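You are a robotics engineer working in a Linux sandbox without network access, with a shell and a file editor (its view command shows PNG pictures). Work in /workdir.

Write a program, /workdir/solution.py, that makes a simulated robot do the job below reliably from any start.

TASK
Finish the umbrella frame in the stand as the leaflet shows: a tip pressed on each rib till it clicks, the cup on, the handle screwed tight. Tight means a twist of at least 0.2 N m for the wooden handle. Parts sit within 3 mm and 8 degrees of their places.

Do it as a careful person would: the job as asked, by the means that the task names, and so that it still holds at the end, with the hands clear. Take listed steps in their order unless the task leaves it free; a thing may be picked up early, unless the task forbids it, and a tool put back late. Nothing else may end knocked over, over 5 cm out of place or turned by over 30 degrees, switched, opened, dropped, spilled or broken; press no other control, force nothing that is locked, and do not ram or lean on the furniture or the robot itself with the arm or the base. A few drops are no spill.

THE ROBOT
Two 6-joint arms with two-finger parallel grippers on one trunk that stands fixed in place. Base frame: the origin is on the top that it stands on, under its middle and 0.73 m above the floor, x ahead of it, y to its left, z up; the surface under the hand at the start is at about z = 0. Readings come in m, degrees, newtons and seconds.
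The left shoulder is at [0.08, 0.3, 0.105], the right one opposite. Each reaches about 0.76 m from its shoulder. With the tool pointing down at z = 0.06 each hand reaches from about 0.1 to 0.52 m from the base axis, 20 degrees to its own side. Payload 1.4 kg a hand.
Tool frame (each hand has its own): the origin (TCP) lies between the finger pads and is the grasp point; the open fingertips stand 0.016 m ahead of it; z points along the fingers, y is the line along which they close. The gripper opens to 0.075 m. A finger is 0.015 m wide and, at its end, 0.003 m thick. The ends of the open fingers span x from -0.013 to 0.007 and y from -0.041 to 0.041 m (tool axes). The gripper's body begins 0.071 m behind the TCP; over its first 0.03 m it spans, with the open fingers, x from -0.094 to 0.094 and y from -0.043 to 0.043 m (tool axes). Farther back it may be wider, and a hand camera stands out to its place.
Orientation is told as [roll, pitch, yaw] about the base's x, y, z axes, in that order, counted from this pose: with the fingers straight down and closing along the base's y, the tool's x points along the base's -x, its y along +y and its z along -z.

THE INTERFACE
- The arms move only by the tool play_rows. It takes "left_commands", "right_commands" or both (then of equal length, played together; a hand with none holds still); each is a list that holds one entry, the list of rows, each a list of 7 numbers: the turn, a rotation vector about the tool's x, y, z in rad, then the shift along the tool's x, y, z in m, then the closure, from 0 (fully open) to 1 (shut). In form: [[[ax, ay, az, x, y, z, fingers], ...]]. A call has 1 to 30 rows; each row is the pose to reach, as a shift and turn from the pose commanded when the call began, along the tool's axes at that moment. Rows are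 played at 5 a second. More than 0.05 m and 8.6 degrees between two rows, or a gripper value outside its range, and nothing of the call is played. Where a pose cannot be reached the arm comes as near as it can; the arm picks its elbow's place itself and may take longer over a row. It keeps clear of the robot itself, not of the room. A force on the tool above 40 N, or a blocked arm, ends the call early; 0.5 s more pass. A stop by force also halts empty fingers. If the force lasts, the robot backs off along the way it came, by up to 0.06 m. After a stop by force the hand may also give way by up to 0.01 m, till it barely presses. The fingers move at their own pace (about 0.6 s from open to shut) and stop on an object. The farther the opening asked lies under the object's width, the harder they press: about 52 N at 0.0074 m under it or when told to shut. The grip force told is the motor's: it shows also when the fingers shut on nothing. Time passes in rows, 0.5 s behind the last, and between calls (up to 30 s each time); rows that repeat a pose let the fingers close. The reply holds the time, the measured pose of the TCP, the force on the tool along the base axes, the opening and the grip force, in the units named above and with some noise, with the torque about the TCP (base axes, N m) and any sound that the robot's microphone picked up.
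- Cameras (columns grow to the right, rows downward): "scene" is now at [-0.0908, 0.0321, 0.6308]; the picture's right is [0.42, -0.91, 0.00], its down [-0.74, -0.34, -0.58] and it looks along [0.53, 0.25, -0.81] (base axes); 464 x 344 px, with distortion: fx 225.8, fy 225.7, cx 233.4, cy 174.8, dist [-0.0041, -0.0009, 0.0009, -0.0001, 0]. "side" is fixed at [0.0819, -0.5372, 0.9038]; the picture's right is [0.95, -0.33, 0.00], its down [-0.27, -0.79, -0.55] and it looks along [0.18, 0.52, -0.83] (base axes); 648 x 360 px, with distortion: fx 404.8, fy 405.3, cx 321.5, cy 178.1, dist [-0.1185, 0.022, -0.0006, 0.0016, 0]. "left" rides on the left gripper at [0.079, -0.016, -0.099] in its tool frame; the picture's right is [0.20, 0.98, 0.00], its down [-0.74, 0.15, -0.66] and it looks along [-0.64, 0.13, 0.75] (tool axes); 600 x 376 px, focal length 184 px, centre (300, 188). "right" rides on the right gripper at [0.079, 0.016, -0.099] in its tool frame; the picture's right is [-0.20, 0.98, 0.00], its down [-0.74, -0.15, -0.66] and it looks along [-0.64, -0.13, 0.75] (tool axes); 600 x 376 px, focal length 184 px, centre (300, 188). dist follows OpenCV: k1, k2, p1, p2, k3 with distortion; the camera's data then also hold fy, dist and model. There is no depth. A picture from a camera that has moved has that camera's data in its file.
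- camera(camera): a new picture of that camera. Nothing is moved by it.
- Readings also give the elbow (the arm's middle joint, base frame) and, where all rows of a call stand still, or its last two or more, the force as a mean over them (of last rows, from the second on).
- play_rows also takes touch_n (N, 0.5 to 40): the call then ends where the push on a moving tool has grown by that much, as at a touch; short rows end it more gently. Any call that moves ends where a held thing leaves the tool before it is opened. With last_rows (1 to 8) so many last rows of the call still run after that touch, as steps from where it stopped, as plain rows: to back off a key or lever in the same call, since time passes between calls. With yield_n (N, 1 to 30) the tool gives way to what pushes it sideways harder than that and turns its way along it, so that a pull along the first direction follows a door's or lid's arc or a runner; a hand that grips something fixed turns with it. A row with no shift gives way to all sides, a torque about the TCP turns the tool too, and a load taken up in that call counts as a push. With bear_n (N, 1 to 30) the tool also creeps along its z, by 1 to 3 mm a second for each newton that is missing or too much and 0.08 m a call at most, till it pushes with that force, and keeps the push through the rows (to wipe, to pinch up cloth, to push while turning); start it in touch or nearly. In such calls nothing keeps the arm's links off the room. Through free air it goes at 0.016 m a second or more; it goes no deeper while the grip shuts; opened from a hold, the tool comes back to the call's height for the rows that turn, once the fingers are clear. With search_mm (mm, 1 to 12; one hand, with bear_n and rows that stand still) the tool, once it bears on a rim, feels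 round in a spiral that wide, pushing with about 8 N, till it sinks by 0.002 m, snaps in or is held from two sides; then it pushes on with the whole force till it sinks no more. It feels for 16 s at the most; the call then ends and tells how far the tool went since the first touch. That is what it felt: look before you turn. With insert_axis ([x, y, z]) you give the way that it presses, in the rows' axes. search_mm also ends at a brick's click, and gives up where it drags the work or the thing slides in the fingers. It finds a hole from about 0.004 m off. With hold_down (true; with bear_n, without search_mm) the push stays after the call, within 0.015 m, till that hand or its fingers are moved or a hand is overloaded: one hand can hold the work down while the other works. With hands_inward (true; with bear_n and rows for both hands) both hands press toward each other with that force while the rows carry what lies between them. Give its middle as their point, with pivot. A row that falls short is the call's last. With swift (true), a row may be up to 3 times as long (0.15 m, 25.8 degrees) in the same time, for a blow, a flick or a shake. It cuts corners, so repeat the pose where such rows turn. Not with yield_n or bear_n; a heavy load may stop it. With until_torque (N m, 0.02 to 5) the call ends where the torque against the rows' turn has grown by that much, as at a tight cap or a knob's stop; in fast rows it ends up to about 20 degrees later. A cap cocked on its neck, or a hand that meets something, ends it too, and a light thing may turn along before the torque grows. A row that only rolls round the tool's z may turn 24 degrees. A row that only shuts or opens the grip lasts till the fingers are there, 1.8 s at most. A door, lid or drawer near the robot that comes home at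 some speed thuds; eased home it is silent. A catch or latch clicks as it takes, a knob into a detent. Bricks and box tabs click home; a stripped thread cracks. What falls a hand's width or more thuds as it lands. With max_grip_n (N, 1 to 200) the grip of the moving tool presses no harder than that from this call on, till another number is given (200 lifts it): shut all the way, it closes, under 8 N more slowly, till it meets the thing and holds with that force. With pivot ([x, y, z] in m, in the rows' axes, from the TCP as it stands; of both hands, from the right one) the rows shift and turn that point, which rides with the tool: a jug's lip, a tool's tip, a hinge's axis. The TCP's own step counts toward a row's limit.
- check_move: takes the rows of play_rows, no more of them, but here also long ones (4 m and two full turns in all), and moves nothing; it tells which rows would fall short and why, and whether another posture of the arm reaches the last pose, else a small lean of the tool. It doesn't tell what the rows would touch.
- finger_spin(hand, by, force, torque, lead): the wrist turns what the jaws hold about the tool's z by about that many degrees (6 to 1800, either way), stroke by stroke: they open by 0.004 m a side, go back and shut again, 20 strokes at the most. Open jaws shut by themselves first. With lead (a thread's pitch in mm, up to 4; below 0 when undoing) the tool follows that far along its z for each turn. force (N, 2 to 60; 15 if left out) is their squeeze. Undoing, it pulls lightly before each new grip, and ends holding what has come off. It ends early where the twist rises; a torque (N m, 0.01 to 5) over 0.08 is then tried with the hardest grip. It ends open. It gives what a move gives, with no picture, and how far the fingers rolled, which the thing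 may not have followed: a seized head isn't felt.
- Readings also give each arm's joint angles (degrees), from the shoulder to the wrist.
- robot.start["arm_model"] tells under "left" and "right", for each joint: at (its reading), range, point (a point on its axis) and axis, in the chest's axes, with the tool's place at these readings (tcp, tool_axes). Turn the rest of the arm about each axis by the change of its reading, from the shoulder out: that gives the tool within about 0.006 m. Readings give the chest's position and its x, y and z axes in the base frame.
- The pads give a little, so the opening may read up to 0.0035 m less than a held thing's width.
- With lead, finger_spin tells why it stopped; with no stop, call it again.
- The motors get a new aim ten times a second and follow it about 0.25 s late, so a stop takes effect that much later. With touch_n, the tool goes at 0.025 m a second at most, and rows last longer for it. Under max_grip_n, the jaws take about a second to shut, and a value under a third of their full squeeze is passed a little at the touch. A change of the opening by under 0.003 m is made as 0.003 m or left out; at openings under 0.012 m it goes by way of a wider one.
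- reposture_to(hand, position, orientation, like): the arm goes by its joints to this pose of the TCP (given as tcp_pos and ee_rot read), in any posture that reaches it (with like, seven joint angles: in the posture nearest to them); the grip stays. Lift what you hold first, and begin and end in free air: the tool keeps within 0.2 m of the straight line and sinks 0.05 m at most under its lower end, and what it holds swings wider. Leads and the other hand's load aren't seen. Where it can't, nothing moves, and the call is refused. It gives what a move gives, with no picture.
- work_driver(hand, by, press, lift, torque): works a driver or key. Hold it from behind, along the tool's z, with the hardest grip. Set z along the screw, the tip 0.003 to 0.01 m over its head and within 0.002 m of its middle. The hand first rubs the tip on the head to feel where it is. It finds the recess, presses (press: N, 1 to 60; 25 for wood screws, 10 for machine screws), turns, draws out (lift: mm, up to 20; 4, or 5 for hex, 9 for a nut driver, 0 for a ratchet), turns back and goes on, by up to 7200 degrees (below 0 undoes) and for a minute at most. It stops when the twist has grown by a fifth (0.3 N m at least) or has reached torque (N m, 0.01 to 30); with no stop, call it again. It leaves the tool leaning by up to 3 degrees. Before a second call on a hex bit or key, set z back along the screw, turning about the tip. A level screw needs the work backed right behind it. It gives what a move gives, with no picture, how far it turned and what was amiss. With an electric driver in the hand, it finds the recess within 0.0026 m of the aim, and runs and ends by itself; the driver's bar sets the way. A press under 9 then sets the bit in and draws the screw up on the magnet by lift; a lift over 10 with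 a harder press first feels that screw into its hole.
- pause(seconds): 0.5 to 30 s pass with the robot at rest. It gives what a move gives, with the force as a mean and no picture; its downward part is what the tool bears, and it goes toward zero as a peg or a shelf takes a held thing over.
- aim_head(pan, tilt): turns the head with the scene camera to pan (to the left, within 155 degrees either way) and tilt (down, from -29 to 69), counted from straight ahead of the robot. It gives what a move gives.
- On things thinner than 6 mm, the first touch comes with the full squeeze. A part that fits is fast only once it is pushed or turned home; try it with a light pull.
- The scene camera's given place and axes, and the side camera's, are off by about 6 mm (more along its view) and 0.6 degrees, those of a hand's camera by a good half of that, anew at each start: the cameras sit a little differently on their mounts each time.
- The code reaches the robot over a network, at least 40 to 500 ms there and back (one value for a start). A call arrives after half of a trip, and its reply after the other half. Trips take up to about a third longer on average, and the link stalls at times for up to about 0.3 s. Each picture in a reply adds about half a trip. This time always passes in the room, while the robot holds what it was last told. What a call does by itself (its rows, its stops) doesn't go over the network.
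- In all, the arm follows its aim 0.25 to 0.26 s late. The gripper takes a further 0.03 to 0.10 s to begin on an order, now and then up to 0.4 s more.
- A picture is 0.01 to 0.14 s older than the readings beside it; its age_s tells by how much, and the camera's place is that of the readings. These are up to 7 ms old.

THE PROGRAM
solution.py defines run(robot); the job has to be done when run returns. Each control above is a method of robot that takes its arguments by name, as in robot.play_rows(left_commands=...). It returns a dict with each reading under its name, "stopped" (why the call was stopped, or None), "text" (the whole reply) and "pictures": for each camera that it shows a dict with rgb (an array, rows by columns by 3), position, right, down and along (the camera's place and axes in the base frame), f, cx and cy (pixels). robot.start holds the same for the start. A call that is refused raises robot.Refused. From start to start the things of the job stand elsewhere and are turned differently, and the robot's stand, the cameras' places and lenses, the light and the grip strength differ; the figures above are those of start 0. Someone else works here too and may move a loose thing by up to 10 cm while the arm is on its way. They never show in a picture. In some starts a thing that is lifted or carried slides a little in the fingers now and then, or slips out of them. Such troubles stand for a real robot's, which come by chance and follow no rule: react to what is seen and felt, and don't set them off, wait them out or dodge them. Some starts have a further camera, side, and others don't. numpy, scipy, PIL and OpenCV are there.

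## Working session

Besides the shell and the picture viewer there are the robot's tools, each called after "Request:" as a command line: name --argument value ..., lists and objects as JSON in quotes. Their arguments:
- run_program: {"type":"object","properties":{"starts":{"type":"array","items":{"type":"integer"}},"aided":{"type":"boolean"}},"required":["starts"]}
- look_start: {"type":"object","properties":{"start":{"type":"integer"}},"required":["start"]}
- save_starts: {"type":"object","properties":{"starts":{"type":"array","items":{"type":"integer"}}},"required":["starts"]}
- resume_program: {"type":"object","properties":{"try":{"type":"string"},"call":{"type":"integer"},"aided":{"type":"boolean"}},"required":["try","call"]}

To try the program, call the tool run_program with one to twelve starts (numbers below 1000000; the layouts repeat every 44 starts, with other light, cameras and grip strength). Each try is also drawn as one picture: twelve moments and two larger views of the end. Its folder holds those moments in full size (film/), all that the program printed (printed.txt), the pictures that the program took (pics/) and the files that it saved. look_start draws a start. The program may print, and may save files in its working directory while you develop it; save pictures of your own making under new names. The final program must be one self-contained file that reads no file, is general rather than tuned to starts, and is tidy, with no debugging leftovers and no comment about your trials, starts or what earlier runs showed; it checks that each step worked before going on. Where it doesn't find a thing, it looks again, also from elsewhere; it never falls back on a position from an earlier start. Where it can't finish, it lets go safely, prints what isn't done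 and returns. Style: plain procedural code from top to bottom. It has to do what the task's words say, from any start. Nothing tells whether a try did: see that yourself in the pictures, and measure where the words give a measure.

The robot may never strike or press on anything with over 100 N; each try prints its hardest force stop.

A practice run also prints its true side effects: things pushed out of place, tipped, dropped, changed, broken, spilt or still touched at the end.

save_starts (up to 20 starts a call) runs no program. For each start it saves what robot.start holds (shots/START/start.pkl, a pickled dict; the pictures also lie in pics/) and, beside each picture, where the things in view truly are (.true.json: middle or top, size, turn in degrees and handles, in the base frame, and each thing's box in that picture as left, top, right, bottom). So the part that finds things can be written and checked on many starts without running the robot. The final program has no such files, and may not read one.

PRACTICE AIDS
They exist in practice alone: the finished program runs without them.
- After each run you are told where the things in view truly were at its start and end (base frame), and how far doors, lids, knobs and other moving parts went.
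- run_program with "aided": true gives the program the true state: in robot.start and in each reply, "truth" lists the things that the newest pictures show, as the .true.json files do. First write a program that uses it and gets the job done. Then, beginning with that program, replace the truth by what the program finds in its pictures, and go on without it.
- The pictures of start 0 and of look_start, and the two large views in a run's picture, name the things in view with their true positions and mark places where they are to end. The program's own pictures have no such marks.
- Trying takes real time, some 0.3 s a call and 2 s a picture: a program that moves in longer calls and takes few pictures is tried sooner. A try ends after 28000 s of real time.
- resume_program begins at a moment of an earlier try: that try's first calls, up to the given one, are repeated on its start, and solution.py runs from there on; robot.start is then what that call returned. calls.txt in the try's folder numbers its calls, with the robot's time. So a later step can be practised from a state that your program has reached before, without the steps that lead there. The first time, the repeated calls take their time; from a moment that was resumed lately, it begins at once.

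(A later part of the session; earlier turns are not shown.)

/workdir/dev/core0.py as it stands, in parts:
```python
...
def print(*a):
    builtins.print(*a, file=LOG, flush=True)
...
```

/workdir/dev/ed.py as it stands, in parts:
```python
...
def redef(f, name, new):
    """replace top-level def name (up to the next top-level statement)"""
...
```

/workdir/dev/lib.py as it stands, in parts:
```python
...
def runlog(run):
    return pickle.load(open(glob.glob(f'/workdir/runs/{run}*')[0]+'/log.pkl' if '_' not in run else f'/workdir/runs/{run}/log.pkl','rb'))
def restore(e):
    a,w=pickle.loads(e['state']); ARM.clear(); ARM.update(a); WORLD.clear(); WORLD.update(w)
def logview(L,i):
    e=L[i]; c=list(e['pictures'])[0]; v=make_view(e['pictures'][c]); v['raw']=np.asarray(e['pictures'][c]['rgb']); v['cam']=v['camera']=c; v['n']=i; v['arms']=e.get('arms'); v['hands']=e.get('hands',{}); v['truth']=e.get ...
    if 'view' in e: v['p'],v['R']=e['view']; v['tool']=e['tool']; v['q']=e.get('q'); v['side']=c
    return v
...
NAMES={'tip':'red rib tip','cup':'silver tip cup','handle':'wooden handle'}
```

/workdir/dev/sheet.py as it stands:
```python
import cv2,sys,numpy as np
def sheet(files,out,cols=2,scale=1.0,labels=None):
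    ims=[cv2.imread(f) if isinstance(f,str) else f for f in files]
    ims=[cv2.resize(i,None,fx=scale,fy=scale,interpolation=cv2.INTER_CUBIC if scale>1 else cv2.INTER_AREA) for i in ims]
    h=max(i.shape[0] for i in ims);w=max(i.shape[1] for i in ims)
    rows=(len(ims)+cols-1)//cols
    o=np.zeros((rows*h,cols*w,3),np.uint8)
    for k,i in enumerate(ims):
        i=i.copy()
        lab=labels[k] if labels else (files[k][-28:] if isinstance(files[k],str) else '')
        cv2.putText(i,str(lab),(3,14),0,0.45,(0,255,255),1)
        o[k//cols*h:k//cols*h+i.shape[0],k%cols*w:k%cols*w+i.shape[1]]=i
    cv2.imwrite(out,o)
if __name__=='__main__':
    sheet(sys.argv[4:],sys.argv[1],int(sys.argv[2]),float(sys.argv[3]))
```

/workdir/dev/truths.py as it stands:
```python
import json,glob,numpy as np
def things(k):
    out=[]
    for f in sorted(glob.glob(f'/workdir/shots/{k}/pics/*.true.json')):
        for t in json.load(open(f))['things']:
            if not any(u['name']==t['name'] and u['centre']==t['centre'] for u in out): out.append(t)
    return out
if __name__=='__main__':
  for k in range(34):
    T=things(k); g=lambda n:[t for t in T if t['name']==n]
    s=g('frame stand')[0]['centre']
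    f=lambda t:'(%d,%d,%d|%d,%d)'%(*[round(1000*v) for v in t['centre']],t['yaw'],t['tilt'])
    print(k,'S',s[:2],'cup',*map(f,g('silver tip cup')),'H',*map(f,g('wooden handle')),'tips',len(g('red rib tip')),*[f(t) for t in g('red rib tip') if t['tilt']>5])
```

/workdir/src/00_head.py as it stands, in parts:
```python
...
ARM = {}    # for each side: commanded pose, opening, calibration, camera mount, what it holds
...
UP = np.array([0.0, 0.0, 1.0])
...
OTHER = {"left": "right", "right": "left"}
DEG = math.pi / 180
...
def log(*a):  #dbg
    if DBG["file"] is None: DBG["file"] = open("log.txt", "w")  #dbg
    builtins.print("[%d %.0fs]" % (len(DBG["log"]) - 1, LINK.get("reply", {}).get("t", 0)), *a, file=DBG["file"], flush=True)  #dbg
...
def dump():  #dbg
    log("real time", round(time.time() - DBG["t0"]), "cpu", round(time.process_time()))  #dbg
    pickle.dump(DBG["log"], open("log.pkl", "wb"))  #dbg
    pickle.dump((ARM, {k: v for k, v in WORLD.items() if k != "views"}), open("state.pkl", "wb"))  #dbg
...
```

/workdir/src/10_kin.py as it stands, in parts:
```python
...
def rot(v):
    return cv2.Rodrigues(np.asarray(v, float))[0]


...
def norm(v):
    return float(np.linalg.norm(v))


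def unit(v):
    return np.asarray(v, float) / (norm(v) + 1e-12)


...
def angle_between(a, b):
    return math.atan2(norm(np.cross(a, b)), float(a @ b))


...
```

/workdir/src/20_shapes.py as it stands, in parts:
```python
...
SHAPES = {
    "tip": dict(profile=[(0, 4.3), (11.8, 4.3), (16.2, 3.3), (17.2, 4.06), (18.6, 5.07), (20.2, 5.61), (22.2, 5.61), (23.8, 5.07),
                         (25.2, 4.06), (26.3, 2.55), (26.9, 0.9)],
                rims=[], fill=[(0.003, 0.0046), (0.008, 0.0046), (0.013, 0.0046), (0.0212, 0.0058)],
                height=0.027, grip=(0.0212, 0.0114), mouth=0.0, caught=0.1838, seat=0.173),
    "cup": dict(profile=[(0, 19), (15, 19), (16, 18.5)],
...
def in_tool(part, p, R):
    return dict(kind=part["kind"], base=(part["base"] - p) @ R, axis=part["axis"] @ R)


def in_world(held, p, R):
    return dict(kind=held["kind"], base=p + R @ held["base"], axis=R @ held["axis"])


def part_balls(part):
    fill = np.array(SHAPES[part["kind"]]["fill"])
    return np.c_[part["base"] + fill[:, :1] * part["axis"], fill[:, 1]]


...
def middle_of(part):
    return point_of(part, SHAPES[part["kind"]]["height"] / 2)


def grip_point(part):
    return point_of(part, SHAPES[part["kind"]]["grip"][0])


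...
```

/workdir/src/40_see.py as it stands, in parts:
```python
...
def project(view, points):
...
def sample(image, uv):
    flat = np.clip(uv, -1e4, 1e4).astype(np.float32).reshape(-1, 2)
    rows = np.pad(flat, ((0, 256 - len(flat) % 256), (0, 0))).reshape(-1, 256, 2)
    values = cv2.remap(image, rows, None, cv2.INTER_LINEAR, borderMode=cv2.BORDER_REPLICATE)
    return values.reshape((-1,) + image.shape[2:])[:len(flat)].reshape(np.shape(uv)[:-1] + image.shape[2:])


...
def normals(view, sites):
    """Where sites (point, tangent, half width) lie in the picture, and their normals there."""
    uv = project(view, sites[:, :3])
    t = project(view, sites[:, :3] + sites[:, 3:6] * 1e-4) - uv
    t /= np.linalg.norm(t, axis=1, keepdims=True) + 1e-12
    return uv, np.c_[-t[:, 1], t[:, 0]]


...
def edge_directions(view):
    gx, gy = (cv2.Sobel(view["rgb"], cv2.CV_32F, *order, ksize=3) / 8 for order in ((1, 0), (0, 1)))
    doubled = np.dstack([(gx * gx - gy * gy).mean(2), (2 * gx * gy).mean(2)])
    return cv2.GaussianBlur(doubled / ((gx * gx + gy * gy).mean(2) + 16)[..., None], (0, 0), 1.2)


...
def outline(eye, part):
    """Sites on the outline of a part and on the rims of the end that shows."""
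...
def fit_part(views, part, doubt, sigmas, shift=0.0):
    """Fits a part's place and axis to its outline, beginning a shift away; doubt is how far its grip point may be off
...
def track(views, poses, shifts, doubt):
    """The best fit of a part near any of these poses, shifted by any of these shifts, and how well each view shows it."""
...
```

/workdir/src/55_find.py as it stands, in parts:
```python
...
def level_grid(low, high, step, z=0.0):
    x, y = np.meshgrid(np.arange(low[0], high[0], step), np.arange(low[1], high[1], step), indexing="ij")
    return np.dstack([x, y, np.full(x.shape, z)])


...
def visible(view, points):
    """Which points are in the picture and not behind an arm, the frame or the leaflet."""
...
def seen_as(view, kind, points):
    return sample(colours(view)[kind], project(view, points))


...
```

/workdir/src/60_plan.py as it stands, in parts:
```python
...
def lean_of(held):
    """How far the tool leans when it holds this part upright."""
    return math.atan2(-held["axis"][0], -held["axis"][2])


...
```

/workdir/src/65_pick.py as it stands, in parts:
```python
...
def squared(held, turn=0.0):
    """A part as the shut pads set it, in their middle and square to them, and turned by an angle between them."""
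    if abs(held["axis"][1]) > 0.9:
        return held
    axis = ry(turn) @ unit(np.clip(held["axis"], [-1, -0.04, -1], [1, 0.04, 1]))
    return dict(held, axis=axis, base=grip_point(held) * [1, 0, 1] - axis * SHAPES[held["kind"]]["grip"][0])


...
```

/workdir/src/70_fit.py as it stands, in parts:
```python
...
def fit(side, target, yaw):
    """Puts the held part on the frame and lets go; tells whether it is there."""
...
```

```bash
cd /workdir && awk '{n=substr($1,2)+0} n>=400 && n<=522' runs/034_start32/log.txt | grep -v -E "refine|locate|settle" | cut -c1-210; python3 - <<'E'
import pickle,numpy as np
L=pickle.load(open('runs/034_start32/log.pkl','rb'))
for i in range(505,516):
    e=L[i]; print(i,e['tag'],e.get('t'),e.get('left_tcp_pos'),e.get('left_wrist_force'),e.get('left_grip_width'),e.get('left_joint angles'),e.get('stopped'))
E
```

```text
[405 649s] PICK tip [63. 39.  5.] yaw -20 tilt 86 score 0.68 fit 0.38 err [-3.1 -4.5  0.1] 85 left merit 0.06 direct 0.04 skew 13 lean 67 open 18.3 back True
[408 655s]       again tip [64. 42.  4.] yaw -20 tilt 86 score 0.68 fit 0.38 err [-1.9 -1.5 -0.5] 85 [0.41] 1.0 moved [ 1.2  3.  -0.6]
[412 664s]       come down True [-0.7  0.9  5.5] [7.3, 4.1, 14.6]
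[414 665s]       again tip [61. 39.  5.] yaw -23 tilt 86 score 0.68 fit 0.38 err [-3.7 -0.5  0.1] 85 [0.28] 1.0 moved [-2.9 -3.4  0.6]
[414 665s]       between: miss [-0.9  4.3 -2.3]
[419 675s]       come down True [-1.2  0.  -0.1] [2.8, 2.1, 7.8]
[421 677s]       again tip [61. 38.  5.] yaw -24 tilt 86 score 0.68 fit 0.38 err [-3.1 -0.2  0.3] 85 [0.22] 1.0 moved [-0.5 -0.8  0.2]
[421 677s]       between: miss [ 0.9  0.8 -0. ]
[424 681s]    hover left 0 0.6 yaw 288 lean 68 [ 28.  13.  84.  22.  50. -17.]
[427 687s]    watch right [0.66, 0.66, 0.65] 58
[431 692s]    held [ 3.7 -2.  11.7] [-0.1164 -0.0348  0.9926] [0.25 0.64] in tool [-3.4 -1.5 16. ] 68 | true [-2.9 -0.4  1.1] 15
[439 709s]    held [-1.3  0.4  4.5] [0.1143 0.0309 0.993 ] [0.18 0.63] in tool [-3.2 -0.5 16.5] 68 | true [-2.7 -1.2  0.9] 8
[444 719s]    held [-0.2 -0.1  6. ] [0.1133 0.0392 0.9928] [0.2  0.66] in tool [-3.6 -0.6 16.5] 68 | true [-2.6 -0.6  1.4] 8
[448 724s]       bear 4 0.0 [  0.6   0.7 169.9] [-0.63, -0.2, 2.82] 0.0093 | true [-4.1 -1.4  1.4] 8
[449 726s]       bear 8 0.0 [  0.5   0.8 168.3] [1.23, -0.64, 7.97] 0.0093 | true [-4.2 -1.3 -0.2] 8
[451 726s]    held [  2.5   1.1 -14.6] [0.1176 0.0374 0.9924] [0.26 0.58] in tool [-5.8  1.1 15.6] 67 | true [-0.9 -0.4  1.7] 8
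[451 726s]    NOT CAUGHT
[455 729s]    held [ 1.7  1.2 10.1] [ 0.0127 -0.0029  0.9999] [0.21 0.64] in tool [-3.8 -1.5 15.7] 67 | true [-3.1 -0.8  1.6] 8
[460 739s]    held [-0.4 -0.6  2.8] [0.1258 0.026  0.9917] [0.06 0.65] in tool [-3.5  0.8 16.7] 68 | true [-1.7 -0.2  1.2] 8
[460 739s]    watch right [0.75, 0.66, 0.65] 56
[464 742s]    held [-0.7 -8.7  3.3] [0.1189 0.3745 0.9196] [0.29 0.57] in tool [-3.1  0.4 17.3] 48 | true [-2.1 -3.7  1.7] 8
[469 750s]    held [ 0.2 -1.   4.2] [-0.056  -0.0257  0.9981] [0.12 0.54] in tool [-4.4 -0.7 18.2] 49 | true [-2.5 -4.4 -0.3] 30
[474 758s]    held [ 0.2 -0.   4.9] [ 0.0054 -0.0136  0.9999] [0.13 0.53] in tool [-4.2 -0.6 18.3] 50 | true [-2.8 -4.2  0.4] 27
[478 763s]       bear 4 0.0 [ -9.2   6.5 159.2] [-0.68, 0.56, 0.47] 0.0091 | true [-2.4 -4.   0.7] 28
[479 765s]       bear 8 0.0 [-10.    6.6 154.5] [0.56, -0.02, 10.32] 0.0091 | true [-2.3 -3.9 -2. ] 31
[481 765s]    held [ -9.9   7.1 -29.4] [ 0.0504 -0.0359  0.9981] [0.26 0.3 ] in tool [-4.5 -0.3 17. ] 49 | true [-2.2 -3.4 -0.9] 31
[481 765s]    NOT CAUGHT
[485 768s]    held [-11.2  10.1  -2.8] [ 0.0488 -0.1251  0.9909] [0.19 0.52] in tool [-3.4 -0.4 17.4] 54 | true [-1.5 -3.6 -0.4] 31
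[489 773s]    held [ 0.1 -0.6  4.2] [-0.0033 -0.0101  0.9999] [0.15 0.58] in tool [-4.  -0.3 18.3] 55 | true [-2.  -3.7  0.7] 25
[493 779s]       bear 4 0.0 [-10.    5.7 163. ] [-1.5, 0.76, 0.06] 0.0091 | true [-3.3 -4.5 -0.5] 26
[494 781s]       bear 8 0.0 [ -9.4   8.2 155.1] [0.13, 0.93, 9.46] 0.0091 | true [-1.7 -4.  -1.5] 26
[496 781s]    held [ -9.8   6.5 -27.8] [ 0.0364 -0.0511  0.998 ] [0.18 0.4 ] in tool [-6.1 -1.3 17.6] 54 | true [-2.3 -5.2  0.7] 26
[496 781s]    NOT CAUGHT
[500 784s]    held [-8.2 14.3  1.7] [-0.1102 -0.3866  0.9156] [0.21 0.53] in tool [-5.1 -0.7 18. ] 71 | true [-1.7 -2.9  2.1] 26
[500 784s]    hover left 0 0.29 yaw 288 lean 71 [25. 15. 86. 18. 42. -5.]
[503 788s]    watch right [0.68, 0.66, 0.66] 68
[507 790s]    held [ 1.2 -0.1 15.5] [-0.003   0.0293  0.9996] [0.18 0.65] in tool [-3.6 -0.3 18. ] 69 | true [-0.9 -0.7  1. ] 3
[507 790s]    SET DOWN left 1.03 [189.  184.6  21.7]
[512 803s]    STOP stopped in row 1 (left hand): the force on the tool passed its limit at 40 N (the readings are from after the stop); the commanded pose is now the measured one []
[513 804s] PLAN tip [183. 173.   6.] yaw 23 tilt 89 score 0.70 fit 0.00 err [-5.2 23.3  0.6] 85 left value 0.95
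[520 813s] PICK tip [184. 148.   5.] yaw 1 tilt 86 score 0.75 fit 0.41 err [-4.2 -1.1  0.1] 85 left merit 0.74 direct 0.74 skew 0 lean 62 open 31.6 back True
505 move 790.0 [0.4485, -0.0145, 0.22] [0.0, -0.1, 1.8] 0.0091 [25.1, 15.1, 0.0, 91.0, 12.9, 42.6, -5.0] None
506 picture left None None None None None None
507 picture right None None None None None None
508 check None None None None None None
509 move 798.1 [0.1859, 0.1852, 0.06] [2.8, -0.1, 0.3] 0.009 [1.3, -10.6, 0.0, 141.2, 58.6, 56.5, 33.5] None
510 move 799.5 [0.1882, 0.1843, 0.03] [1.1, 1.3, 1.8] 0.009 [1.7, -6.0, 0.0, 145.1, 49.7, 56.7, 34.0] None
511 move 801.8 [0.1881, 0.1839, 0.0197] [1.2, 7.8, 13.9] 0.009 [1.6, -4.1, 0.0, 146.5, 46.4, 56.5, 34.1] None
512 move 802.7 [0.1903, 0.181, 0.0217] [0.6, 0.7, 0.0] 0.0174 [1.4, -3.9, 0.0, 146.6, 45.8, 54.9, 34.3] stopped in row 1 (left hand): the force on the tool passed its limit at 40 N (the readings are from after the stop); the commanded pose is now the measured one
513 move 804.3 [0.1878, 0.1859, 0.0576] [-0.3, 0.8, -2.4] 0.0267 [2.1, -10.6, 0.0, 140.9, 58.0, 57.8, 33.9] None
514 move 805.5 [0.1878, 0.1863, 0.0584] [-0.2, 0.6, -1.1] 0.0267 [1.9, -10.7, 0.0, 140.7, 58.4, 57.8, 33.8] None
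515 check None None None None None None
```

```bash
cd /workdir && ls runs | tr '\n' ' '; echo; for d in runs/03[1-4]_start*; do echo "== $d"; grep -E "PICK|  held |MOUNTED|NOT CAUGHT" $d/log.txt | awk '/PICK/{k=$4; sk=$(NF-6); ln=$(NF-4); n=0; printf "\n%s %s skew %s lean %s:", $1,k,sk,ln} /held/{ if(n<4){ split($0,a,"|"); m=split(a[1],b," "); printf " (%s t%s)", b[m], $NF}; n++} /NOT CAUGHT/{printf " NC"} END{print ""}'; done 2>/dev/null | grep -v "^$" | cut -c1-120
```

```text
003_start0 004_start0 005_start0 005_start4 005_start7 006_start0 007_start0 008_start0 009_start0 010_start0 011_start0 012_start0 013_start0 014_start0 015_start0 016_start0 017_start0 017_start2 018_start0 018_start2 019_start1 019_start12 019_start14 019_start17 019_start21 019_start22 019_start25 019_start28 019_start29 019_start32 019_start4 019_start9 020_start0 020_start1 020_start2 020_start3 021_start4 021_start6 022_start4 022_start6 023_start4 023_start6 024_start4 024_start6 025_start4 026_start4 027_start4 028_start3 028_start4 028_start5 028_start6 029_start3 030_start3 030_start5 031_start3 032_start3 033_start3 033_start4 033_start5 033_start6 034_start2 034_start3 034_start30 034_start32 
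== runs/031_start3
 (33 t9) (32 t8)
== runs/032_start3
 (33 t9)
== runs/033_start3
[45 tip skew 0 lean 40: (33 t2) (38 t3) (38 t3) (37 t2)
[97 tip skew 0 lean 40: (44 t2) (40 t2) (39 t2)
[145 tip skew 0 lean 40: (29 t1) (38 t3) (38 t3) (38 t3)
[219 tip skew 0 lean 28:
[250 tip skew -13 lean 122:
[270 tip skew 0 lean 28:
== runs/033_start4
[51 tip skew 0 lean 28: (27 t1) (27 t1) (27 t1)
[91 tip skew 0 lean 28: (25 t1) (27 t2) (27 t2) (27 t1)
[138 tip skew 0 lean 40: (39 t2) (39 t2) (39 t1)
[179 tip skew 0 lean 40: (37 t1) (39 t1) (39 t1)
[222 tip skew 0 lean 82: (84 t5) (84 t6) (83 t5)
[267 tip skew 0 lean 92: (91 t2) (91 t1) (89 t4)
[321 tip skew 0 lean 62: (62 t8) (63 t1) (63 t1) (62 t2) NC NC
[435 tip skew 90 lean 35:
[458 tip skew 0 lean 72: (68 t7) (68 t2) (70 t2) (68 t5) NC
[542 cup skew 0 lean 40: (43 t1) (42 t1) (42 t1) (42 t2)
[592 handle skew 0 lean 92: (93 t1) (92 t1) (95 t0)
== runs/033_start5
[51 tip skew 0 lean 40: (46 t2) (41 t2) (40 t3)
[92 tip skew 0 lean 40: (39 t3) (39 t2) (39 t2)
[129 tip skew 0 lean 40: (45 t1) (41 t0) (41 t0)
[178 tip skew 0 lean 82: (90 t6) (93 t6) (78 t17) (77 t2)
[237 tip skew 0 lean 40: (41 t5) (39 t4) (39 t3)
[282 tip skew 0 lean 92: (91 t3) (91 t4) (91 t4) (91 t3)
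[341 tip skew 0 lean 52:
[379 tip skew 13 lean 59: (53 t5) (55 t3) (54 t3) (55 t3)
[439 tip skew 0 lean 52: (51 t8) (52 t1) (51 t1)
[492 cup skew 0 lean 40: (41 t1) (42 t1) (42 t1) (41 t1)
[537 handle skew 0 lean 72: (72 t2) (72 t1) (73 t0)
== runs/033_start6
[51 tip skew 0 lean 40: (37 t2) (38 t2) (38 t2) (38 t1)
[105 tip skew 0 lean 40: (39 t1) (39 t1) (39 t1)
[151 tip skew 0 lean 40: (38 t2) (39 t2) (39 t2) (39 t3)
[200 tip skew 0 lean 40: (42 t1) (39 t1) (40 t0) (40 t1)
[258 tip skew 0 lean 72: (65 t11) (65 t1) (65 t0) (67 t6)
[323 tip skew 0 lean 82: (82 t5) (81 t3) (81 t3) (81 t3)
[375 tip skew -13 lean 51: (65 t4) (55 t11) (56 t1) (56 t2)
[433 tip skew 0 lean 62: (59 t4) (59 t1) (59 t1)
[487 cup skew 0 lean 40:
[515 cup skew 0 lean 40:
[528 cup skew 0 lean 40:
[541 cup skew 0 lean 40:
[550 cup skew 0 lean 40:
[589 cup skew 0 lean 40:
[618 cup skew 13 lean 40: (41 t6) (41 t5) (41 t4) (41 t4)
[663 handle skew 0 lean 82: (81 t0) (82 t1) (83 t1) (82 t1)
== runs/034_start2
[57 tip skew 0 lean 40: (41 t0) (39 t1) (39 t1)
[99 tip skew 0 lean 40: (38 t1) (38 t1) (38 t1) (37 t1)
[145 tip skew 0 lean 40: (37 t2) (38 t2) (36 t2) (38 t2)
[193 tip skew 0 lean 40: (41 t2) (40 t1) (40 t2)
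[236 tip skew 0 lean 82: (82 t1) (83 t1) (83 t1) (84 t1)
[290 tip skew 0 lean 92: (90 t2) (90 t2) (89 t2)
[336 tip skew 90 lean -152:
[360 tip skew 0 lean 62: (61 t4) (61 t1) (61 t1) (60 t2)
[409 tip skew 90 lean -25:
[445 tip skew 13 lean 75: (75 t5) (76 t1) (76 t4)
[501 cup skew 0 lean 40: (42 t0) (42 t1) (41 t2)
[550 handle skew 90 lean 116:
[573 handle skew 0 lean 82: (81 t1) (82 t1) (82 t1) (83 t0)
== runs/034_start3
[48 tip skew 0 lean 40: (42 t3) (40 t3) (40 t3) (40 t3)
[97 tip skew 0 lean 40: (39 t3) (39 t3) (40 t2)
[143 tip skew 0 lean 92: (89 t3) (90 t2) (89 t2) (89 t2)
[195 tip skew 0 lean 40: (29 t1) (37 t2) (36 t2)
[241 tip skew 0 lean 40: (56 t0) (27 t16) (30 t13) (27 t11)
[305 tip skew 0 lean 72:
[381 tip skew 0 lean 72:
[453 tip skew 0 lean 82:
[525 tip skew 0 lean 72:
[595 tip skew 0 lean 82:
[671 tip skew 0 lean 82:
== runs/034_start30
[54 tip skew 0 lean 28: (25 t0) (26 t1) (26 t1)
[96 tip skew 0 lean 28: (25 t1) (26 t2) (26 t2)
[139 tip skew 0 lean 28: (26 t1) (26 t1) (27 t1)
[182 tip skew 0 lean 40: (40 t2) (40 t1) (40 t1)
[225 tip skew 0 lean 62: (60 t1) (60 t0) (59 t0)
[272 tip skew 0 lean 72:
[296 tip skew 0 lean -62: (-57 t3) (-57 t2) (-57 t1)
[339 tip skew 0 lean -62: (-60 t1) (-60 t1) (-59 t1) (-59 t1)
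[410 tip skew 0 lean -62: (-60 t2) (-60 t3) (-60 t3)
[455 cup skew 0 lean 40: (41 t1) (42 t1) (41 t2)
[500 handle skew 0 lean 82: (82 t3) (83 t0) (83 t0)
== runs/034_start32
[54 tip skew 0 lean 28: (23 t2) (28 t3) (27 t3) (27 t1)
[103 tip skew 0 lean 40: (43 t4) (41 t4) (40 t4)
[145 tip skew 0 lean 40: (41 t1) (40 t1) (40 t1) (39 t1)
[189 tip skew 0 lean 40: (40 t1) (40 t1) (38 t2)
[237 tip skew 0 lean 92: (89 t3) (90 t1) (89 t3)
[289 tip skew 0 lean 62: (51 t2) (58 t9) (57 t2) (57 t4)
[346 tip skew 0 lean 82: (81 t2) (81 t1) (83 t4)
[405 tip skew 13 lean 67: (68 t15) (68 t8) (68 t8) (67 t8) NC NC NC
[520 tip skew 0 lean 62: (59 t1) (60 t6) (59 t6) (59 t6)
[600 cup skew 0 lean 40: (39 t1) (40 t1) (39 t2)
[645 handle skew 0 lean 62: (61 t0) (61 t1) (61 t1) (62 t0)
```

```bash
cd /workdir && cat dev/lib.py dev/pv.py; ls dev; du -sh runs; df -h /workdir | tail -1
```

```text
import sys,os,glob,json
sys.path.insert(0,'/workdir/dev')
from sheet import sheet
from truths import things
for _f in sorted(glob.glob('/workdir/src/*.py')): exec(compile(open(_f).read(),_f,'exec'))
def log(*a): print(*a)
WORLD.update({"tipped":set(),"on stud":[],"parts":[],"boards":[]})
def runlog(run):
    return pickle.load(open(glob.glob(f'/workdir/runs/{run}*')[0]+'/log.pkl' if '_' not in run else f'/workdir/runs/{run}/log.pkl','rb'))
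def restore(e):
    a,w=pickle.loads(e['state']); ARM.clear(); ARM.update(a); WORLD.clear(); WORLD.update(w)
def logview(L,i):
    e=L[i]; c=list(e['pictures'])[0]; v=make_view(e['pictures'][c]); v['raw']=np.asarray(e['pictures'][c]['rgb']); v['cam']=v['camera']=c; v['n']=i; v['arms']=e.get('arms'); v['hands']=e.get('hands',{}); v['truth']=e.get('truth')
    if 'view' in e: v['p'],v['R']=e['view']; v['tool']=e['tool']; v['q']=e.get('q'); v['side']=c
    return v
def logviews(L): return {i:logview(L,i) for i,e in enumerate(L) if e['tag'].startswith('picture')}
def crop(v,c,half,k,pts=(),gamma=1.0,img=None,col=(0,255,255)):
    u=project(v,np.array(c)) if len(c)==3 else np.array(c,float)
    M=np.array([[k,0,-k*(u[0]-half)],[0,k,-k*(u[1]-half)]],float)
    img=v.get('raw',v['rgb']) if img is None else img
    im=cv2.warpAffine((255*np.clip(img[...,::-1]/255,0,1)**gamma).astype(np.uint8),M,(int(2*half*k),)*2,flags=cv2.INTER_CUBIC)
    if len(pts):
        for q in project(v,np.array(pts)[:,:3]): cv2.circle(im,tuple(((q-u+half)*k).round().astype(int)),1,col,-1)
    return cv2.rotate(im,cv2.ROTATE_180) if v.get('cam') in SIGN else im
def whole(v,k=1,pts=(),img=None):
    img=v.get('raw',v['rgb']) if img is None else img
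    im=cv2.resize(np.clip(img[...,::-1],0,255).astype(np.uint8),None,fx=k,fy=k,interpolation=cv2.INTER_CUBIC)
    if len(pts):
        for u in project(v,np.array(pts)[:,:3]): cv2.circle(im,tuple(np.clip((u+0.5)*k-0.5,-1e4,1e4).round().astype(int)),1,(0,255,255),-1)
    return cv2.rotate(im,cv2.ROTATE_180) if v.get('cam') in SIGN else im
def data(run):
    D=pickle.load(open(f'/workdir/dev/data/{run}.pkl','rb')); ARM.clear(); ARM.update(D['ARM']); WORLD.clear(); WORLD.update(D['WORLD'])
    for v in D['cal']+D['close']+[D['scene']]: v.update(rgb=cv2.GaussianBlur(v['raw'].astype(np.float32),(0,0),0.6),size=v['raw'].shape[:2],hands={},camera=v['cam'])
    WORLD['table']={}
    D['off']=WORLD['stand']-D['st']
    return D
RUNS=sorted((os.path.basename(f)[:-4] for f in glob.glob('/workdir/dev/data/*.pkl')),key=lambda r:int(r.split('start')[1]))
NAMES={'tip':'red rib tip','cup':'silver tip cup','handle':'wooden handle'}
# usage: pv.py RUN_start idx... [-k scale] : views with the known parts' outlines (state after the picture)
exec(open('/workdir/dev/lib.py').read())
L=runlog(sys.argv[1]); ims=[]
half=int(os.environ.get('HALF',110)); k=float(os.environ.get('K',2))
for i in map(int,sys.argv[2:]):
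    if not L[i]['tag'].startswith('picture'): print(i,'no picture',[j for j in range(i-3,i+4) if L[j]['tag'].startswith('picture')]); continue
    v=logview(L,i); restore(L[min(i+1,len(L)-1)])
    parts=list(WORLD['parts'])+[in_world(ARM[s]['held'],*v['hands'][s][:2]) for s in SIGN if ARM[s]['held']]
    pts=np.vstack([outline(v['p'],c) for c in parts]) if parts else ()
    if v['cam'] in SIGN:
        p,R,_=v['hands'][v['cam']]; c=np.array([float(x)/1000 for x in os.environ['AT'].split(',')]) if 'AT' in os.environ else p+R[:,2]*0.02-UP*0.02
        ims.append(crop(v,c,half,k,pts))
    else: ims.append(cv2.resize(whole(v,2,pts),(int(2*half*k),)*2))
n=int(os.environ.get('N',3)); ims+=[ims[0]*0]*(-len(ims)%n)
cv2.imwrite('/workdir/dev/a.png',np.vstack([np.hstack(ims[i:i+n]) for i in range(0,len(ims),n)]))
W.pkl
a.png
b.png
bak
body.py
build.py
cal.pkl
cal1.py
caldata.pkl
colours.pkl
common.py
core0.py
data
devlib.py
e1.py
e2.py
e3.py
e4.py
e5.py
ed.py
fing.py
fit0.py
fit1.py
fit2.py
fit3.py
fits.pkl
geo.py
held.pkl
kin.py
lags.pkl
lags2.pkl
lg
lib.py
o.txt
o1.txt
o2.txt
prep.py
pv.py
sheet.py
sm
src_v1
stand.py
t1.py
t10.py
t11.py
t2.py
t3.py
t4.py
t5.py
t6.py
t7.py
t8.py
t9.py
truths.py
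u1.py
u10.py
u11.py
u12.py
u2.py
u3.py
u4.py
u5.py
u6.py
u7.py
u8.py
u9.py
v1.py
v10.py
v2.py
v3.py
v4.py
v5.py
v6.py
v7.py
v8.py
v9.py
vis.py
w1.py
w2.py
w3.py
w4.py
w5.py
x1.py
x2.py
x3.py
x4.py
x5.py
x6.py
x7.py
y1.py
y2.py
y3.py
z1.py
z2.py
z3.py
z4.py
z5.py
z6.py
z7.py
3.2G	runs
/dev/vda        252G  5.2G   77G   7% /
```

```bash
cd /workdir && cat > dev/h0.py <<'E'
# gathers held-part measurements
exec(open('/workdir/dev/lib.py').read())
import re
out=[]
for run in sys.argv[1:]:
    L=runlog(run); first=False; target=None
    for line in open(f'/workdir/runs/{run}/log.txt'):
        m=re.match(r'\[(\d+) ',line)
        if not m: continue
        i=int(m.group(1))
        if ' hover ' in line:
            w=line.split(); side=w[3]; target=w[4] if w[4]=='stud' else int(w[4]); first=True
        if 'PICK' in line: picked=True
        if '  held ' in line:
            a,b=(i-1,i) if L[i]['tag']=='picture '+OTHER[side] else (i-2,i-1)
            if 'view' not in L[a] or 'view' not in L[b]: continue
            restore(L[a]); held=ARM[side]['held']
            vs=[logview(L,a),logview(L,b)]
            for v in vs: del v['rgb']
            ts=[t for t in L[b].get('truth',[])+L[a].get('truth',[]) if t['name']==NAMES[held['kind']] or t['name'].startswith(NAMES[held['kind']])]
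            mid=middle_of(in_world(held,*vs[0]['tool']))
            if not ts: continue
            t=min(ts,key=lambda t:norm(np.array(t['centre'])-mid))
            out.append(dict(run=run,i=i,side=side,target=target,views=vs,state=L[a]['state'],truth=t,first=first and picked,line=line))
            first=picked=False
print(len(out),sum(o['first'] for o in out)); print(out[0]['truth'])
pickle.dump(out,open('/workdir/dev/held2.pkl','wb'))
E
python3 dev/h0.py 033_start3 033_start4 033_start5 033_start6 034_start2 034_start3 034_start30 034_start32; ls -la dev/held2.pkl
```

```text
278 69
{'name': 'red rib tip', 'centre': [0.343, -0.084, 0.217], 'size': [0.012, 0.012, 0.027], 'yaw': -138.0, 'tilt': 2, 'foot_top_z': [0.203, 0.231]}
-rw-r--r-- 1 agent agent 387780421 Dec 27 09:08 dev/held2.pkl
```

```bash
cd /workdir && cat > dev/h1.py <<'E'
exec(open('/workdir/dev/lib.py').read())
D=pickle.load(open('/workdir/dev/held2.pkl','rb'))
def setup(d):
    restore(d); side=d['side']
    own,other=[dict(v,rgb=cv2.GaussianBlur(v['raw'].astype(np.float32),(0,0),0.6)) for v in d['views']]
    p,R=own['tool']; hand={side:(p,R,own['hands'][side][2])}
    return [dict(v,target=d['target'],hands=v['hands']|hand) for v in (own,other)],ARM[side]['held'],p,R
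if __name__=='__main__' and len(sys.argv)>1 and sys.argv[1]=='scan':
  for d in D:
    if not d['first'] or d['truth']['name']!='red rib tip': continue
    views,held,p,R=setup(d); reach=0.007
    shifts = level_grid((-reach, -reach), (reach * 1.01, reach * 1.01), 0.001).reshape(-1, 3)[:, [0, 2, 1]] @ R.T
    row=[]
    for turn in range(-24,25,8):
        part,sc=track(views,[in_world(squared(held,turn*DEG),p,R)],shifts,(0.004,0.004,0.1,0.1))
        row.append('%3d:%.2f'%(round((lean_of(in_tool(part,p,R))-lean_of(held))/DEG),sum(sc)))
    eye=views[1]['p']; cr=abs(unit(eye-p)@R[:,1])
    o=outline(eye,in_world(held,p,R)); vis=visible(views[1],o[:,:3]).mean()
    print(d['run'][2:],d['i'],'L%d t%d x%.2f v%.2f'%(lean_of(held)/DEG,d['truth']['tilt'],cr,vis),' '.join(row))
E
python3 dev/h1.py scan
```

```text
3_start3 68 L39 t2 x0.95 v0.34 -11:0.61  -9:0.63  -7:0.65  -2:0.62   3:0.63  14:0.47  27:0.55
3_start3 118 L39 t2 x0.98 v0.42 -12:0.70  -8:0.73  -1:0.93   2:0.96   5:0.98   7:0.95  24:0.69
3_start3 168 L40 t1 x0.99 v0.30 -14:0.75 -13:0.80 -12:0.76  -9:0.75   8:0.66  18:0.61  26:0.59
3_start4 69 L28 t1 x0.94 v0.38  -5:0.82  -4:0.89  -3:0.87  -2:0.86  -1:0.90   0:0.85   4:0.71
3_start4 106 L28 t1 x1.00 v0.43 -16:0.62  -5:1.07  -4:1.10  -3:1.11  -3:1.08   1:1.07   4:0.97
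3_start4 156 L40 t2 x0.99 v0.35 -11:0.83  -8:0.87  -3:1.02  -1:1.07   0:1.09   2:1.04  14:0.69
3_start4 199 L39 t1 x0.99 v0.34 -11:1.06  -9:1.07  -7:1.08  -3:1.10   8:1.03  14:0.98  17:0.99
3_start4 239 L82 t5 x0.92 v0.58 -20:0.60   0:0.96   1:0.90   2:0.91   2:0.90  17:0.83  17:0.82
3_start4 295 L92 t2 x0.74 v0.70 -23:0.50 -18:0.52  -2:0.89  -1:0.89  -1:0.89  10:0.47  18:0.39
3_start4 357 L60 t8 x0.94 v0.26 -23:0.56 -11:0.59  -8:0.59   0:0.85   2:0.86  10:0.66  19:0.36
3_start4 483 L70 t7 x0.81 v0.77  -7:0.99  -5:1.03  -5:1.01  -4:1.02  -2:1.03   0:0.95   4:0.85
3_start5 68 L39 t2 x0.88 v0.39 -15:0.50  -7:0.58  -4:0.66  -1:0.71   5:0.71   6:0.73  24:0.51
3_start5 108 L39 t3 x0.90 v0.35 -11:0.45  -3:0.71  -1:0.74   2:0.71   4:0.70   8:0.65  12:0.57
3_start5 152 L40 t1 x0.77 v0.45 -18:0.29  -2:0.55   0:0.60   3:0.71   4:0.76   6:0.74  23:0.34
3_start5 201 L82 t6 x0.85 v0.66 -16:0.47  -3:0.46   0:0.54   5:0.50   9:0.44  12:0.49  19:0.42
3_start5 259 L39 t5 x0.99 v0.39 -14:0.47 -13:0.49  -9:0.50   1:0.60   5:0.53  18:0.49  23:0.45
3_start5 309 L92 t3 x0.97 v0.69  -2:1.05  -2:1.06  -1:1.06  -1:1.05  -1:1.06  -1:1.05  -1:1.04
3_start5 405 L57 t5 x0.97 v0.58 -26:0.63 -23:0.56  -5:1.01  -5:1.02  -4:1.02   8:0.64   9:0.65
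3_start5 468 L50 t8 x0.88 v0.73 -17:0.54  -1:0.72  -6:0.55  -1:0.75  -1:0.76  18:0.51  19:0.52
3_start6 68 L39 t2 x0.99 v0.39  -8:1.17  -6:1.22  -4:1.23  -3:1.28   2:1.10   8:1.05  14:1.00
3_start6 127 L39 t1 x0.99 v0.33  -7:0.88  -5:0.89  -3:0.89  -1:1.01   1:0.95   3:0.94  12:0.70
3_start6 168 L39 t2 x0.86 v0.39 -15:0.41  -4:0.66  -3:0.66  -2:0.69  -1:0.68   4:0.60  26:0.44
3_start6 222 L39 t1 x0.95 v0.40 -10:0.79  -5:0.93  -3:0.91  -1:0.94   3:0.97   6:0.89  27:0.75
3_start6 290 L71 t11 x0.98 v0.58  -8:1.13  -8:1.22  -7:1.23  -7:1.15   0:0.96  12:0.74  16:0.61
3_start6 342 L82 t5 x0.99 v0.41  -2:1.09  -1:1.10   0:1.08   0:1.07   1:1.07  15:0.75  14:0.60
3_start6 399 L51 t4 x0.78 v0.47 -15:0.74  -5:0.83  -1:0.82   4:1.09  13:1.09  14:1.11  15:1.08
3_start6 461 L61 t4 x0.96 v0.67  -9:0.84  -3:1.05  -3:1.05  -3:1.05  -3:1.06  -2:1.05   6:0.90
4_start2 77 L39 t0 x0.99 v0.34 -12:0.67 -10:0.67  -8:0.69  -2:0.72   1:0.72   4:0.67  18:0.51
4_start2 117 L38 t1 x0.99 v0.38 -13:0.55 -10:0.69  -3:0.79  -1:0.83   0:0.83   1:0.84   3:0.82
4_start2 161 L39 t2 x0.87 v0.37 -11:0.42  -8:0.43  -6:0.41  -3:0.45   4:0.44  16:0.37  20:0.40
4_start2 212 L39 t2 x0.94 v0.38 -11:0.74  -9:0.74  -2:0.82   1:0.89   2:0.91   4:0.92  19:0.76
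4_start2 255 L81 t1 x0.70 v0.74  -3:0.97  -2:0.99  -1:1.00   0:1.01   1:1.01   7:0.82  10:0.87
4_start2 309 L92 t2 x0.99 v0.63 -24:0.59  -2:0.96  -2:0.96  -2:0.96  -2:0.97  15:0.66  18:0.64
4_start2 378 L62 t4 x0.95 v0.49 -21:0.41  -2:0.70  -2:0.71  -2:0.73  -1:0.72  -1:0.73  15:0.49
4_start2 474 L73 t5 x0.99 v0.62  -1:1.08   0:1.11   1:1.11   2:1.13   3:1.09   6:1.01   8:1.01
4_start3 67 L39 t3 x0.78 v0.39 -11:0.62  -9:0.61  -7:0.63  -4:0.58   2:0.56  22:0.50  24:0.50
4_start3 117 L39 t3 x0.99 v0.38 -26:0.50  -7:0.80  -5:0.78  -1:0.89   2:0.88   3:0.87  19:0.70
4_start3 161 L91 t3 x0.94 v0.52 -20:0.52  -3:0.86  -2:0.86  -1:0.83   1:0.78  11:0.64  25:0.47
4_start3 216 L39 t1 x0.99 v0.36 -13:0.85 -12:0.85 -11:0.84  -4:0.87   8:0.74  18:0.69  20:0.75
4_start3 258 L40 t0 x0.96 v0.33 -13:0.57  -7:0.65  -4:0.74   7:0.64  13:0.66  16:0.75  23:0.64
4_start30 71 L27 t0 x0.97 v0.39 -17:0.67  -4:1.08  -3:1.06  -2:1.08  -2:1.07  -1:1.08  16:0.68
4_start30 115 L27 t1 x0.99 v0.36 -12:0.89  -5:0.96  -4:0.99  -3:0.99  -2:1.00  -1:1.04   2:0.96
4_start30 157 L27 t1 x0.91 v0.40 -14:0.70  -4:1.00  -3:1.00  -2:1.01  -2:1.02   0:1.00  17:0.59
4_start30 201 L39 t2 x0.89 v0.39  -6:0.88  -3:0.96  -1:1.01   0:1.00   3:1.00  16:0.77  18:0.77
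4_start30 243 L61 t1 x0.98 v0.40  -2:1.36  -1:1.37  -1:1.37  -1:1.38  -1:1.36  -1:1.36  15:0.87
4_start30 314 L-61 t3 x0.94 v0.43 -14:0.46 -14:0.44   4:0.87   4:0.83   4:0.85   9:0.68  32:0.41
4_start30 361 L-60 t1 x0.93 v0.68 -30:0.69 -12:0.42   0:0.78   1:0.76   2:0.76  16:0.50  19:0.54
4_start30 429 L-61 t2 x0.94 v0.49 -21:0.47 -18:0.47   0:0.83   1:0.83   1:0.90  15:0.44  28:0.51
4_start32 74 L28 t2 x0.99 v0.35 -19:0.58  -6:0.87  -5:0.90  -4:0.85  -1:0.86   4:0.83  21:0.55
4_start32 122 L39 t4 x0.94 v0.36 -14:0.48  -4:0.66   1:0.74   2:0.78   3:0.74  17:0.57  17:0.63
4_start32 160 L39 t1 x0.88 v0.38 -18:0.45 -17:0.49  -8:0.52   0:0.56   2:0.58  19:0.44  20:0.45
4_start32 209 L39 t1 x0.94 v0.38 -11:0.69  -7:0.73  -2:0.89   0:0.95   1:0.95   2:0.92  17:0.66
4_start32 258 L92 t3 x0.96 v0.38  -5:0.80  -4:0.82  -4:0.79  -3:0.77  -3:0.77   5:0.56  23:0.40
4_start32 307 L61 t2 x0.96 v0.53 -22:0.77 -13:0.82 -11:0.83  -5:0.76  -3:0.76   6:0.71  13:0.67
4_start32 369 L82 t2 x0.95 v0.55  -2:1.16  -2:1.17  -2:1.17  -1:1.15  -1:1.15  -1:1.15  15:0.48
4_start32 431 L68 t15 x1.00 v0.60  -3:0.80  -2:0.86  -2:0.87  -1:0.89  -1:0.89   0:0.88   1:0.88
4_start32 543 L61 t1 x1.00 v0.43 -21:0.66  -8:0.95  -3:1.04  -2:1.05  -2:0.97   3:0.76  13:0.69
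```

```bash
cd /workdir && cp -r src dev/bak/034 && python3 - <<'E'
import sys; sys.path.insert(0,'/workdir/dev')
from ed import sub, redef
redef('40_see.py','track','''def track(views, poses, shifts, doubt, trust=0.0):
    """The best fit of a part near any of these poses, shifted by any of these shifts, and how well each view shows it.
    The first pose is the expected one; a fit with another axis has to be better by the trust in that."""
    def surprise(part):
        return trust * (1 - math.exp(-(angle_between(part["axis"], poses[0]["axis"]) / (12 * DEG)) ** 2))

    scores = np.zeros((len(poses), len(shifts))) - [[surprise(pose)] for pose in poses]
    for view in views:
        directions = edge_directions(view)
        for i, pose in enumerate(poses):
            sites = outline(view["p"], pose)
            n, shown = normals(view, sites)[1], visible(view, sites[:, :3])
            met = sample(directions, project(view, sites[:, :3] + shifts[:, None]))
            scores[i] += (met * np.c_[n[:, 0] ** 2 - n[:, 1] ** 2, 2 * n[:, 0] * n[:, 1]]).sum(2) @ shown / max(shown.sum(), 25)
            if pose["kind"] != "cup":
                scores[i] += 0.4 * seen_as(view, pose["kind"], part_balls(pose)[:, :3] + shifts[:, None]).mean(1)
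    likely = {0, *np.argsort(-scores.max(1))[:3]}
    fits = [fit_part(views, poses[i], doubt, (2.5, 2, 1.5, 1, 1), shifts[scores[i].argmax()]) for i in likely]
    return max(fits, key=lambda fit: sum(fit[1]) - surprise(fit[0]))
''')
E
cat dev/ed.py
cat > dev/h2.py <<'E'
sys_argv=__import__('sys').argv; a=sys_argv[1:]; del sys_argv[1:]
exec(open('/workdir/dev/h1.py').read())
def turned(held,turn):
    axis=rot(turn)@held['axis']
    return dict(held,axis=axis,base=grip_point(held)-axis*SHAPES[held['kind']]['grip'][0])
errs=[]
for d in D:
    if not d['first'] or d['truth']['name']!='red rib tip': continue
    views,held,p,R=setup(d); reach=0.007
    shifts = level_grid((-reach, -reach), (reach * 1.01, reach * 1.01), 0.001).reshape(-1, 3)[:, [0, 2, 1]] @ R.T
    y=np.array([0,1.,0]); across=np.cross(y,held['axis'])
    turns=[y*a*DEG for a in (0,-8,8,-16,16,-24,24,-32,32)]+[across*a*DEG for a in (-11,11)]
    row=[]; e=[]
    for tilt,trust in ((0.1,0),(0.1,0.2),(0.05,0.2),(0.03,0.2),(0.02,0.3)):
        part,sc=track(views,[in_world(turned(held,t),p,R) for t in turns],shifts,(0.004,0.004,tilt,tilt),trust)
        it=in_tool(part,p,R); tl=angle_between(part['axis'],UP)/DEG
        row.append('%3d,%3d t%2d %.2f|'%(round((lean_of(it)-lean_of(held))/DEG),math.asin(it['axis'][1])/DEG,round(tl),sum(sc))); e.append(abs(tl-d['truth']['tilt']))
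    e.append(abs(angle_between(R@held['axis'],UP)/DEG-d['truth']['tilt']))
    errs.append([held['sure']]+e)
    if max(e)>3: print(d['run'][2:],d['i'],'L%d t%d'%(lean_of(held)/DEG,d['truth']['tilt']),held['sure'],' '.join(row),round(e[-1]))
errs=np.array(errs,float)
for s in (0,1): E=errs[errs[:,0]==s,1:]; print(s,len(E),E.mean(0),E.max(0))
E
python3 dev/h2.py
```

```text
# helper for edits: from ed import sub, cut
def sub(f, old, new, n=1):
    p='/workdir/src/'+f; s=open(p).read()
    assert s.count(old)==n, (f, s.count(old), old[:60])
    open(p,'w').write(s.replace(old,new))
def redef(f, name, new):
    """replace top-level def name (up to the next top-level statement)"""
    import re
    p='/workdir/src/'+f; s=open(p).read()
    m=re.search(r'^(@functools.cache\n)?def %s\(.*?(?=^\n\n\S|\Z)'%name, s, re.S|re.M)
    assert m, name
    new=new.strip('\n')
    if new: s=s[:m.start()]+new+'\n'+s[m.end():]
    else: s=s[:m.start()]+s[m.end()+2:] if m.end()<len(s) else s[:m.start()].rstrip('\n')+'\n'
    open(p,'w').write(s)
3_start3 68 L39 t2 True  -7, -2 t 7 0.65|  -2, -1 t 2 0.62|  -1, -1 t 1 0.59|  -1, -1 t 1 0.58|   0, -1 t 0 0.62| 2
3_start3 118 L39 t2 True   5,  2 t 6 0.98|   5,  2 t 6 0.98|   6,  2 t 7 1.01|   0,  0 t 2 0.96|   0,  0 t 1 0.92| 2
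3_start3 168 L40 t1 True -12,  0 t11 0.76|  -9, -1 t 8 0.75|  -1, -2 t 3 0.77|   0, -2 t 2 0.70|   0,  0 t 1 0.60| 1
3_start4 69 L28 t1 True  -1,  0 t 1 0.90|  -1,  0 t 1 0.90|  -4,  0 t 4 0.91|  -1,  0 t 1 0.89|   0,  0 t 0 0.89| 1
3_start4 156 L40 t2 True  -1,  3 t 5 1.07|   0,  3 t 5 1.09|  -1,  1 t 3 1.02|   0,  0 t 1 1.00|   0,  0 t 1 0.95| 2
3_start4 239 L82 t5 False   2,  5 t 5 0.91|   2,  5 t 5 0.91|   1,  4 t 4 0.91|   1,  3 t 3 0.96|   0,  2 t 2 0.94| 5
3_start4 357 L60 t8 False   0,  9 t 8 0.89|   0,  9 t 8 0.89|   0,  9 t 8 0.90|   0, 10 t 9 0.90|   0, 10 t10 0.90| 8
3_start4 483 L70 t7 False  -2, -5 t 5 1.03|  -2, -5 t 5 1.03|  -2, -4 t 4 1.04|  -1, -2 t 3 0.98|   0, -1 t 1 0.89| 7
3_start5 68 L39 t2 True   6, -1 t 7 0.73|  -1,  0 t 2 0.71|  -1,  0 t 1 0.71|  -1,  0 t 1 0.66|   0,  0 t 0 0.66| 2
3_start5 152 L40 t1 True   4, -2 t 5 0.76|   4, -2 t 5 0.76|   5, -2 t 5 0.75|   6, -2 t 7 0.66|   0, -1 t 1 0.61| 1
3_start5 201 L82 t6 False   5,  4 t 9 0.50|   5,  4 t 9 0.50|   3,  2 t 6 0.43|   0,  0 t 2 0.41|   0,  0 t 2 0.44| 4
3_start5 259 L39 t5 True   1,  3 t 5 0.60|   1,  3 t 5 0.60|   0,  2 t 4 0.56|   0,  0 t 1 0.57|   0,  0 t 0 0.54| 5
3_start5 405 L57 t5 False  -5, -9 t 9 1.02|  -5, -9 t 9 1.02|  -4, -8 t 8 1.01|  -1, -1 t 1 0.92|  -1, -1 t 1 0.91| 5
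3_start5 468 L50 t8 False  -1, -7 t 6 0.76|  -1, -7 t 6 0.76|   0, -6 t 6 0.73|   0, -2 t 2 0.65|   1, -1 t 1 0.58| 8
3_start6 68 L39 t2 True  -3,  0 t 3 1.28|  -3,  0 t 3 1.28|  -1,  0 t 2 1.20|  -7,  0 t 7 1.20|   0,  0 t 1 1.10| 2
3_start6 290 L71 t11 False  -7, -8 t11 1.23|  -7, -8 t11 1.23|  -8, -5 t10 1.15|  -8, -3 t 9 1.08|  -8, -2 t 9 1.05| 11
3_start6 342 L82 t5 False   0, -3 t 4 1.08|   0, -3 t 4 1.08|   0, -3 t 4 1.09|   0, -2 t 3 1.09|   0, -1 t 2 1.05| 4
3_start6 399 L51 t4 False  14,  5 t14 1.11|   4,  4 t 5 1.09|   3,  4 t 4 1.09|   1,  3 t 2 1.06|   1,  3 t 1 1.00| 4
3_start6 461 L61 t4 False  -3, -3 t 4 1.06|  -3, -3 t 4 1.06|  -2, -3 t 3 1.05|  -2, -2 t 3 1.03|  -1, -2 t 2 0.99| 3
4_start2 378 L62 t4 False  -1,  4 t 3 0.73|  -2,  4 t 4 0.73|  -1,  3 t 3 0.71|  -1,  2 t 2 0.68|  -1,  1 t 1 0.64| 4
4_start2 474 L73 t5 False   2, -5 t 4 1.13|   2, -5 t 4 1.13|   1, -5 t 4 1.12|   1, -4 t 2 1.10|   0, -3 t 2 1.08| 5
4_start3 67 L39 t3 True  -4,  1 t 5 0.58|  -4,  6 t 9 0.65|  -2,  8 t10 0.67|  -1,  0 t 1 0.59|   0,  0 t 1 0.58| 3
4_start3 216 L39 t1 True  -4, -1 t 4 0.87|  -4, -1 t 4 0.87|  -1, -1 t 2 0.94|  -1, -1 t 1 0.90|   0,  0 t 1 0.84| 1
4_start3 258 L40 t0 True  16, -2 t16 0.75|  -4,  0 t 4 0.74|   1,  0 t 1 0.72|   0,  0 t 1 0.74|   0,  0 t 0 0.72| 0
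4_start30 429 L-61 t2 False   1,  8 t 6 0.92|   1,  8 t 6 0.92|   0,  8 t 7 0.90|   1,  2 t 1 0.86|   0,  2 t 1 0.84| 2
4_start32 74 L28 t2 True  -5, -1 t 5 0.90|  -5, -1 t 5 0.90|  -6, -1 t 6 0.87|  -1, -2 t 2 0.81|   0, -1 t 1 0.79| 2
4_start32 122 L39 t4 True   2,  0 t 2 0.78|   2,  0 t 2 0.78|   1, -1 t 1 0.78|   1, -1 t 1 0.73|   0, -1 t 0 0.73| 4
4_start32 160 L39 t1 True  -4, 10 t11 0.63|   2,  0 t 2 0.58|   0,  0 t 1 0.56|   0,  0 t 0 0.56|   0,  0 t 0 0.55| 1
4_start32 307 L61 t2 False -11,  0 t10 0.83|  -3,  0 t 3 0.76|  -3,  0 t 3 0.75|  -1,  0 t 1 0.74|   0,  0 t 0 0.74| 2
4_start32 431 L68 t15 False  -1,-22 t20 0.93|  -1, -9 t 7 0.91|  -1, -5 t 3 0.78|   0, -3 t 0 0.81|   0, -2 t 0 0.80| 14
4_start32 543 L61 t1 False  -2, -6 t 6 1.05|  -2, -6 t 6 1.05|  -1, -4 t 3 0.98|   0, -2 t 2 0.91|   0, -1 t 1 0.89| 0
0 26 [2.1063 1.5356 1.6742 2.2674 2.7741 3.8167] [10.3243  7.6644 12.3216 14.5379 14.6978 14.4323]
1 31 [2.8552 1.8899 1.5736 1.2553 1.1525 1.4673] [15.7525  7.3125  6.872   5.7432  4.5985  4.93  ]
```

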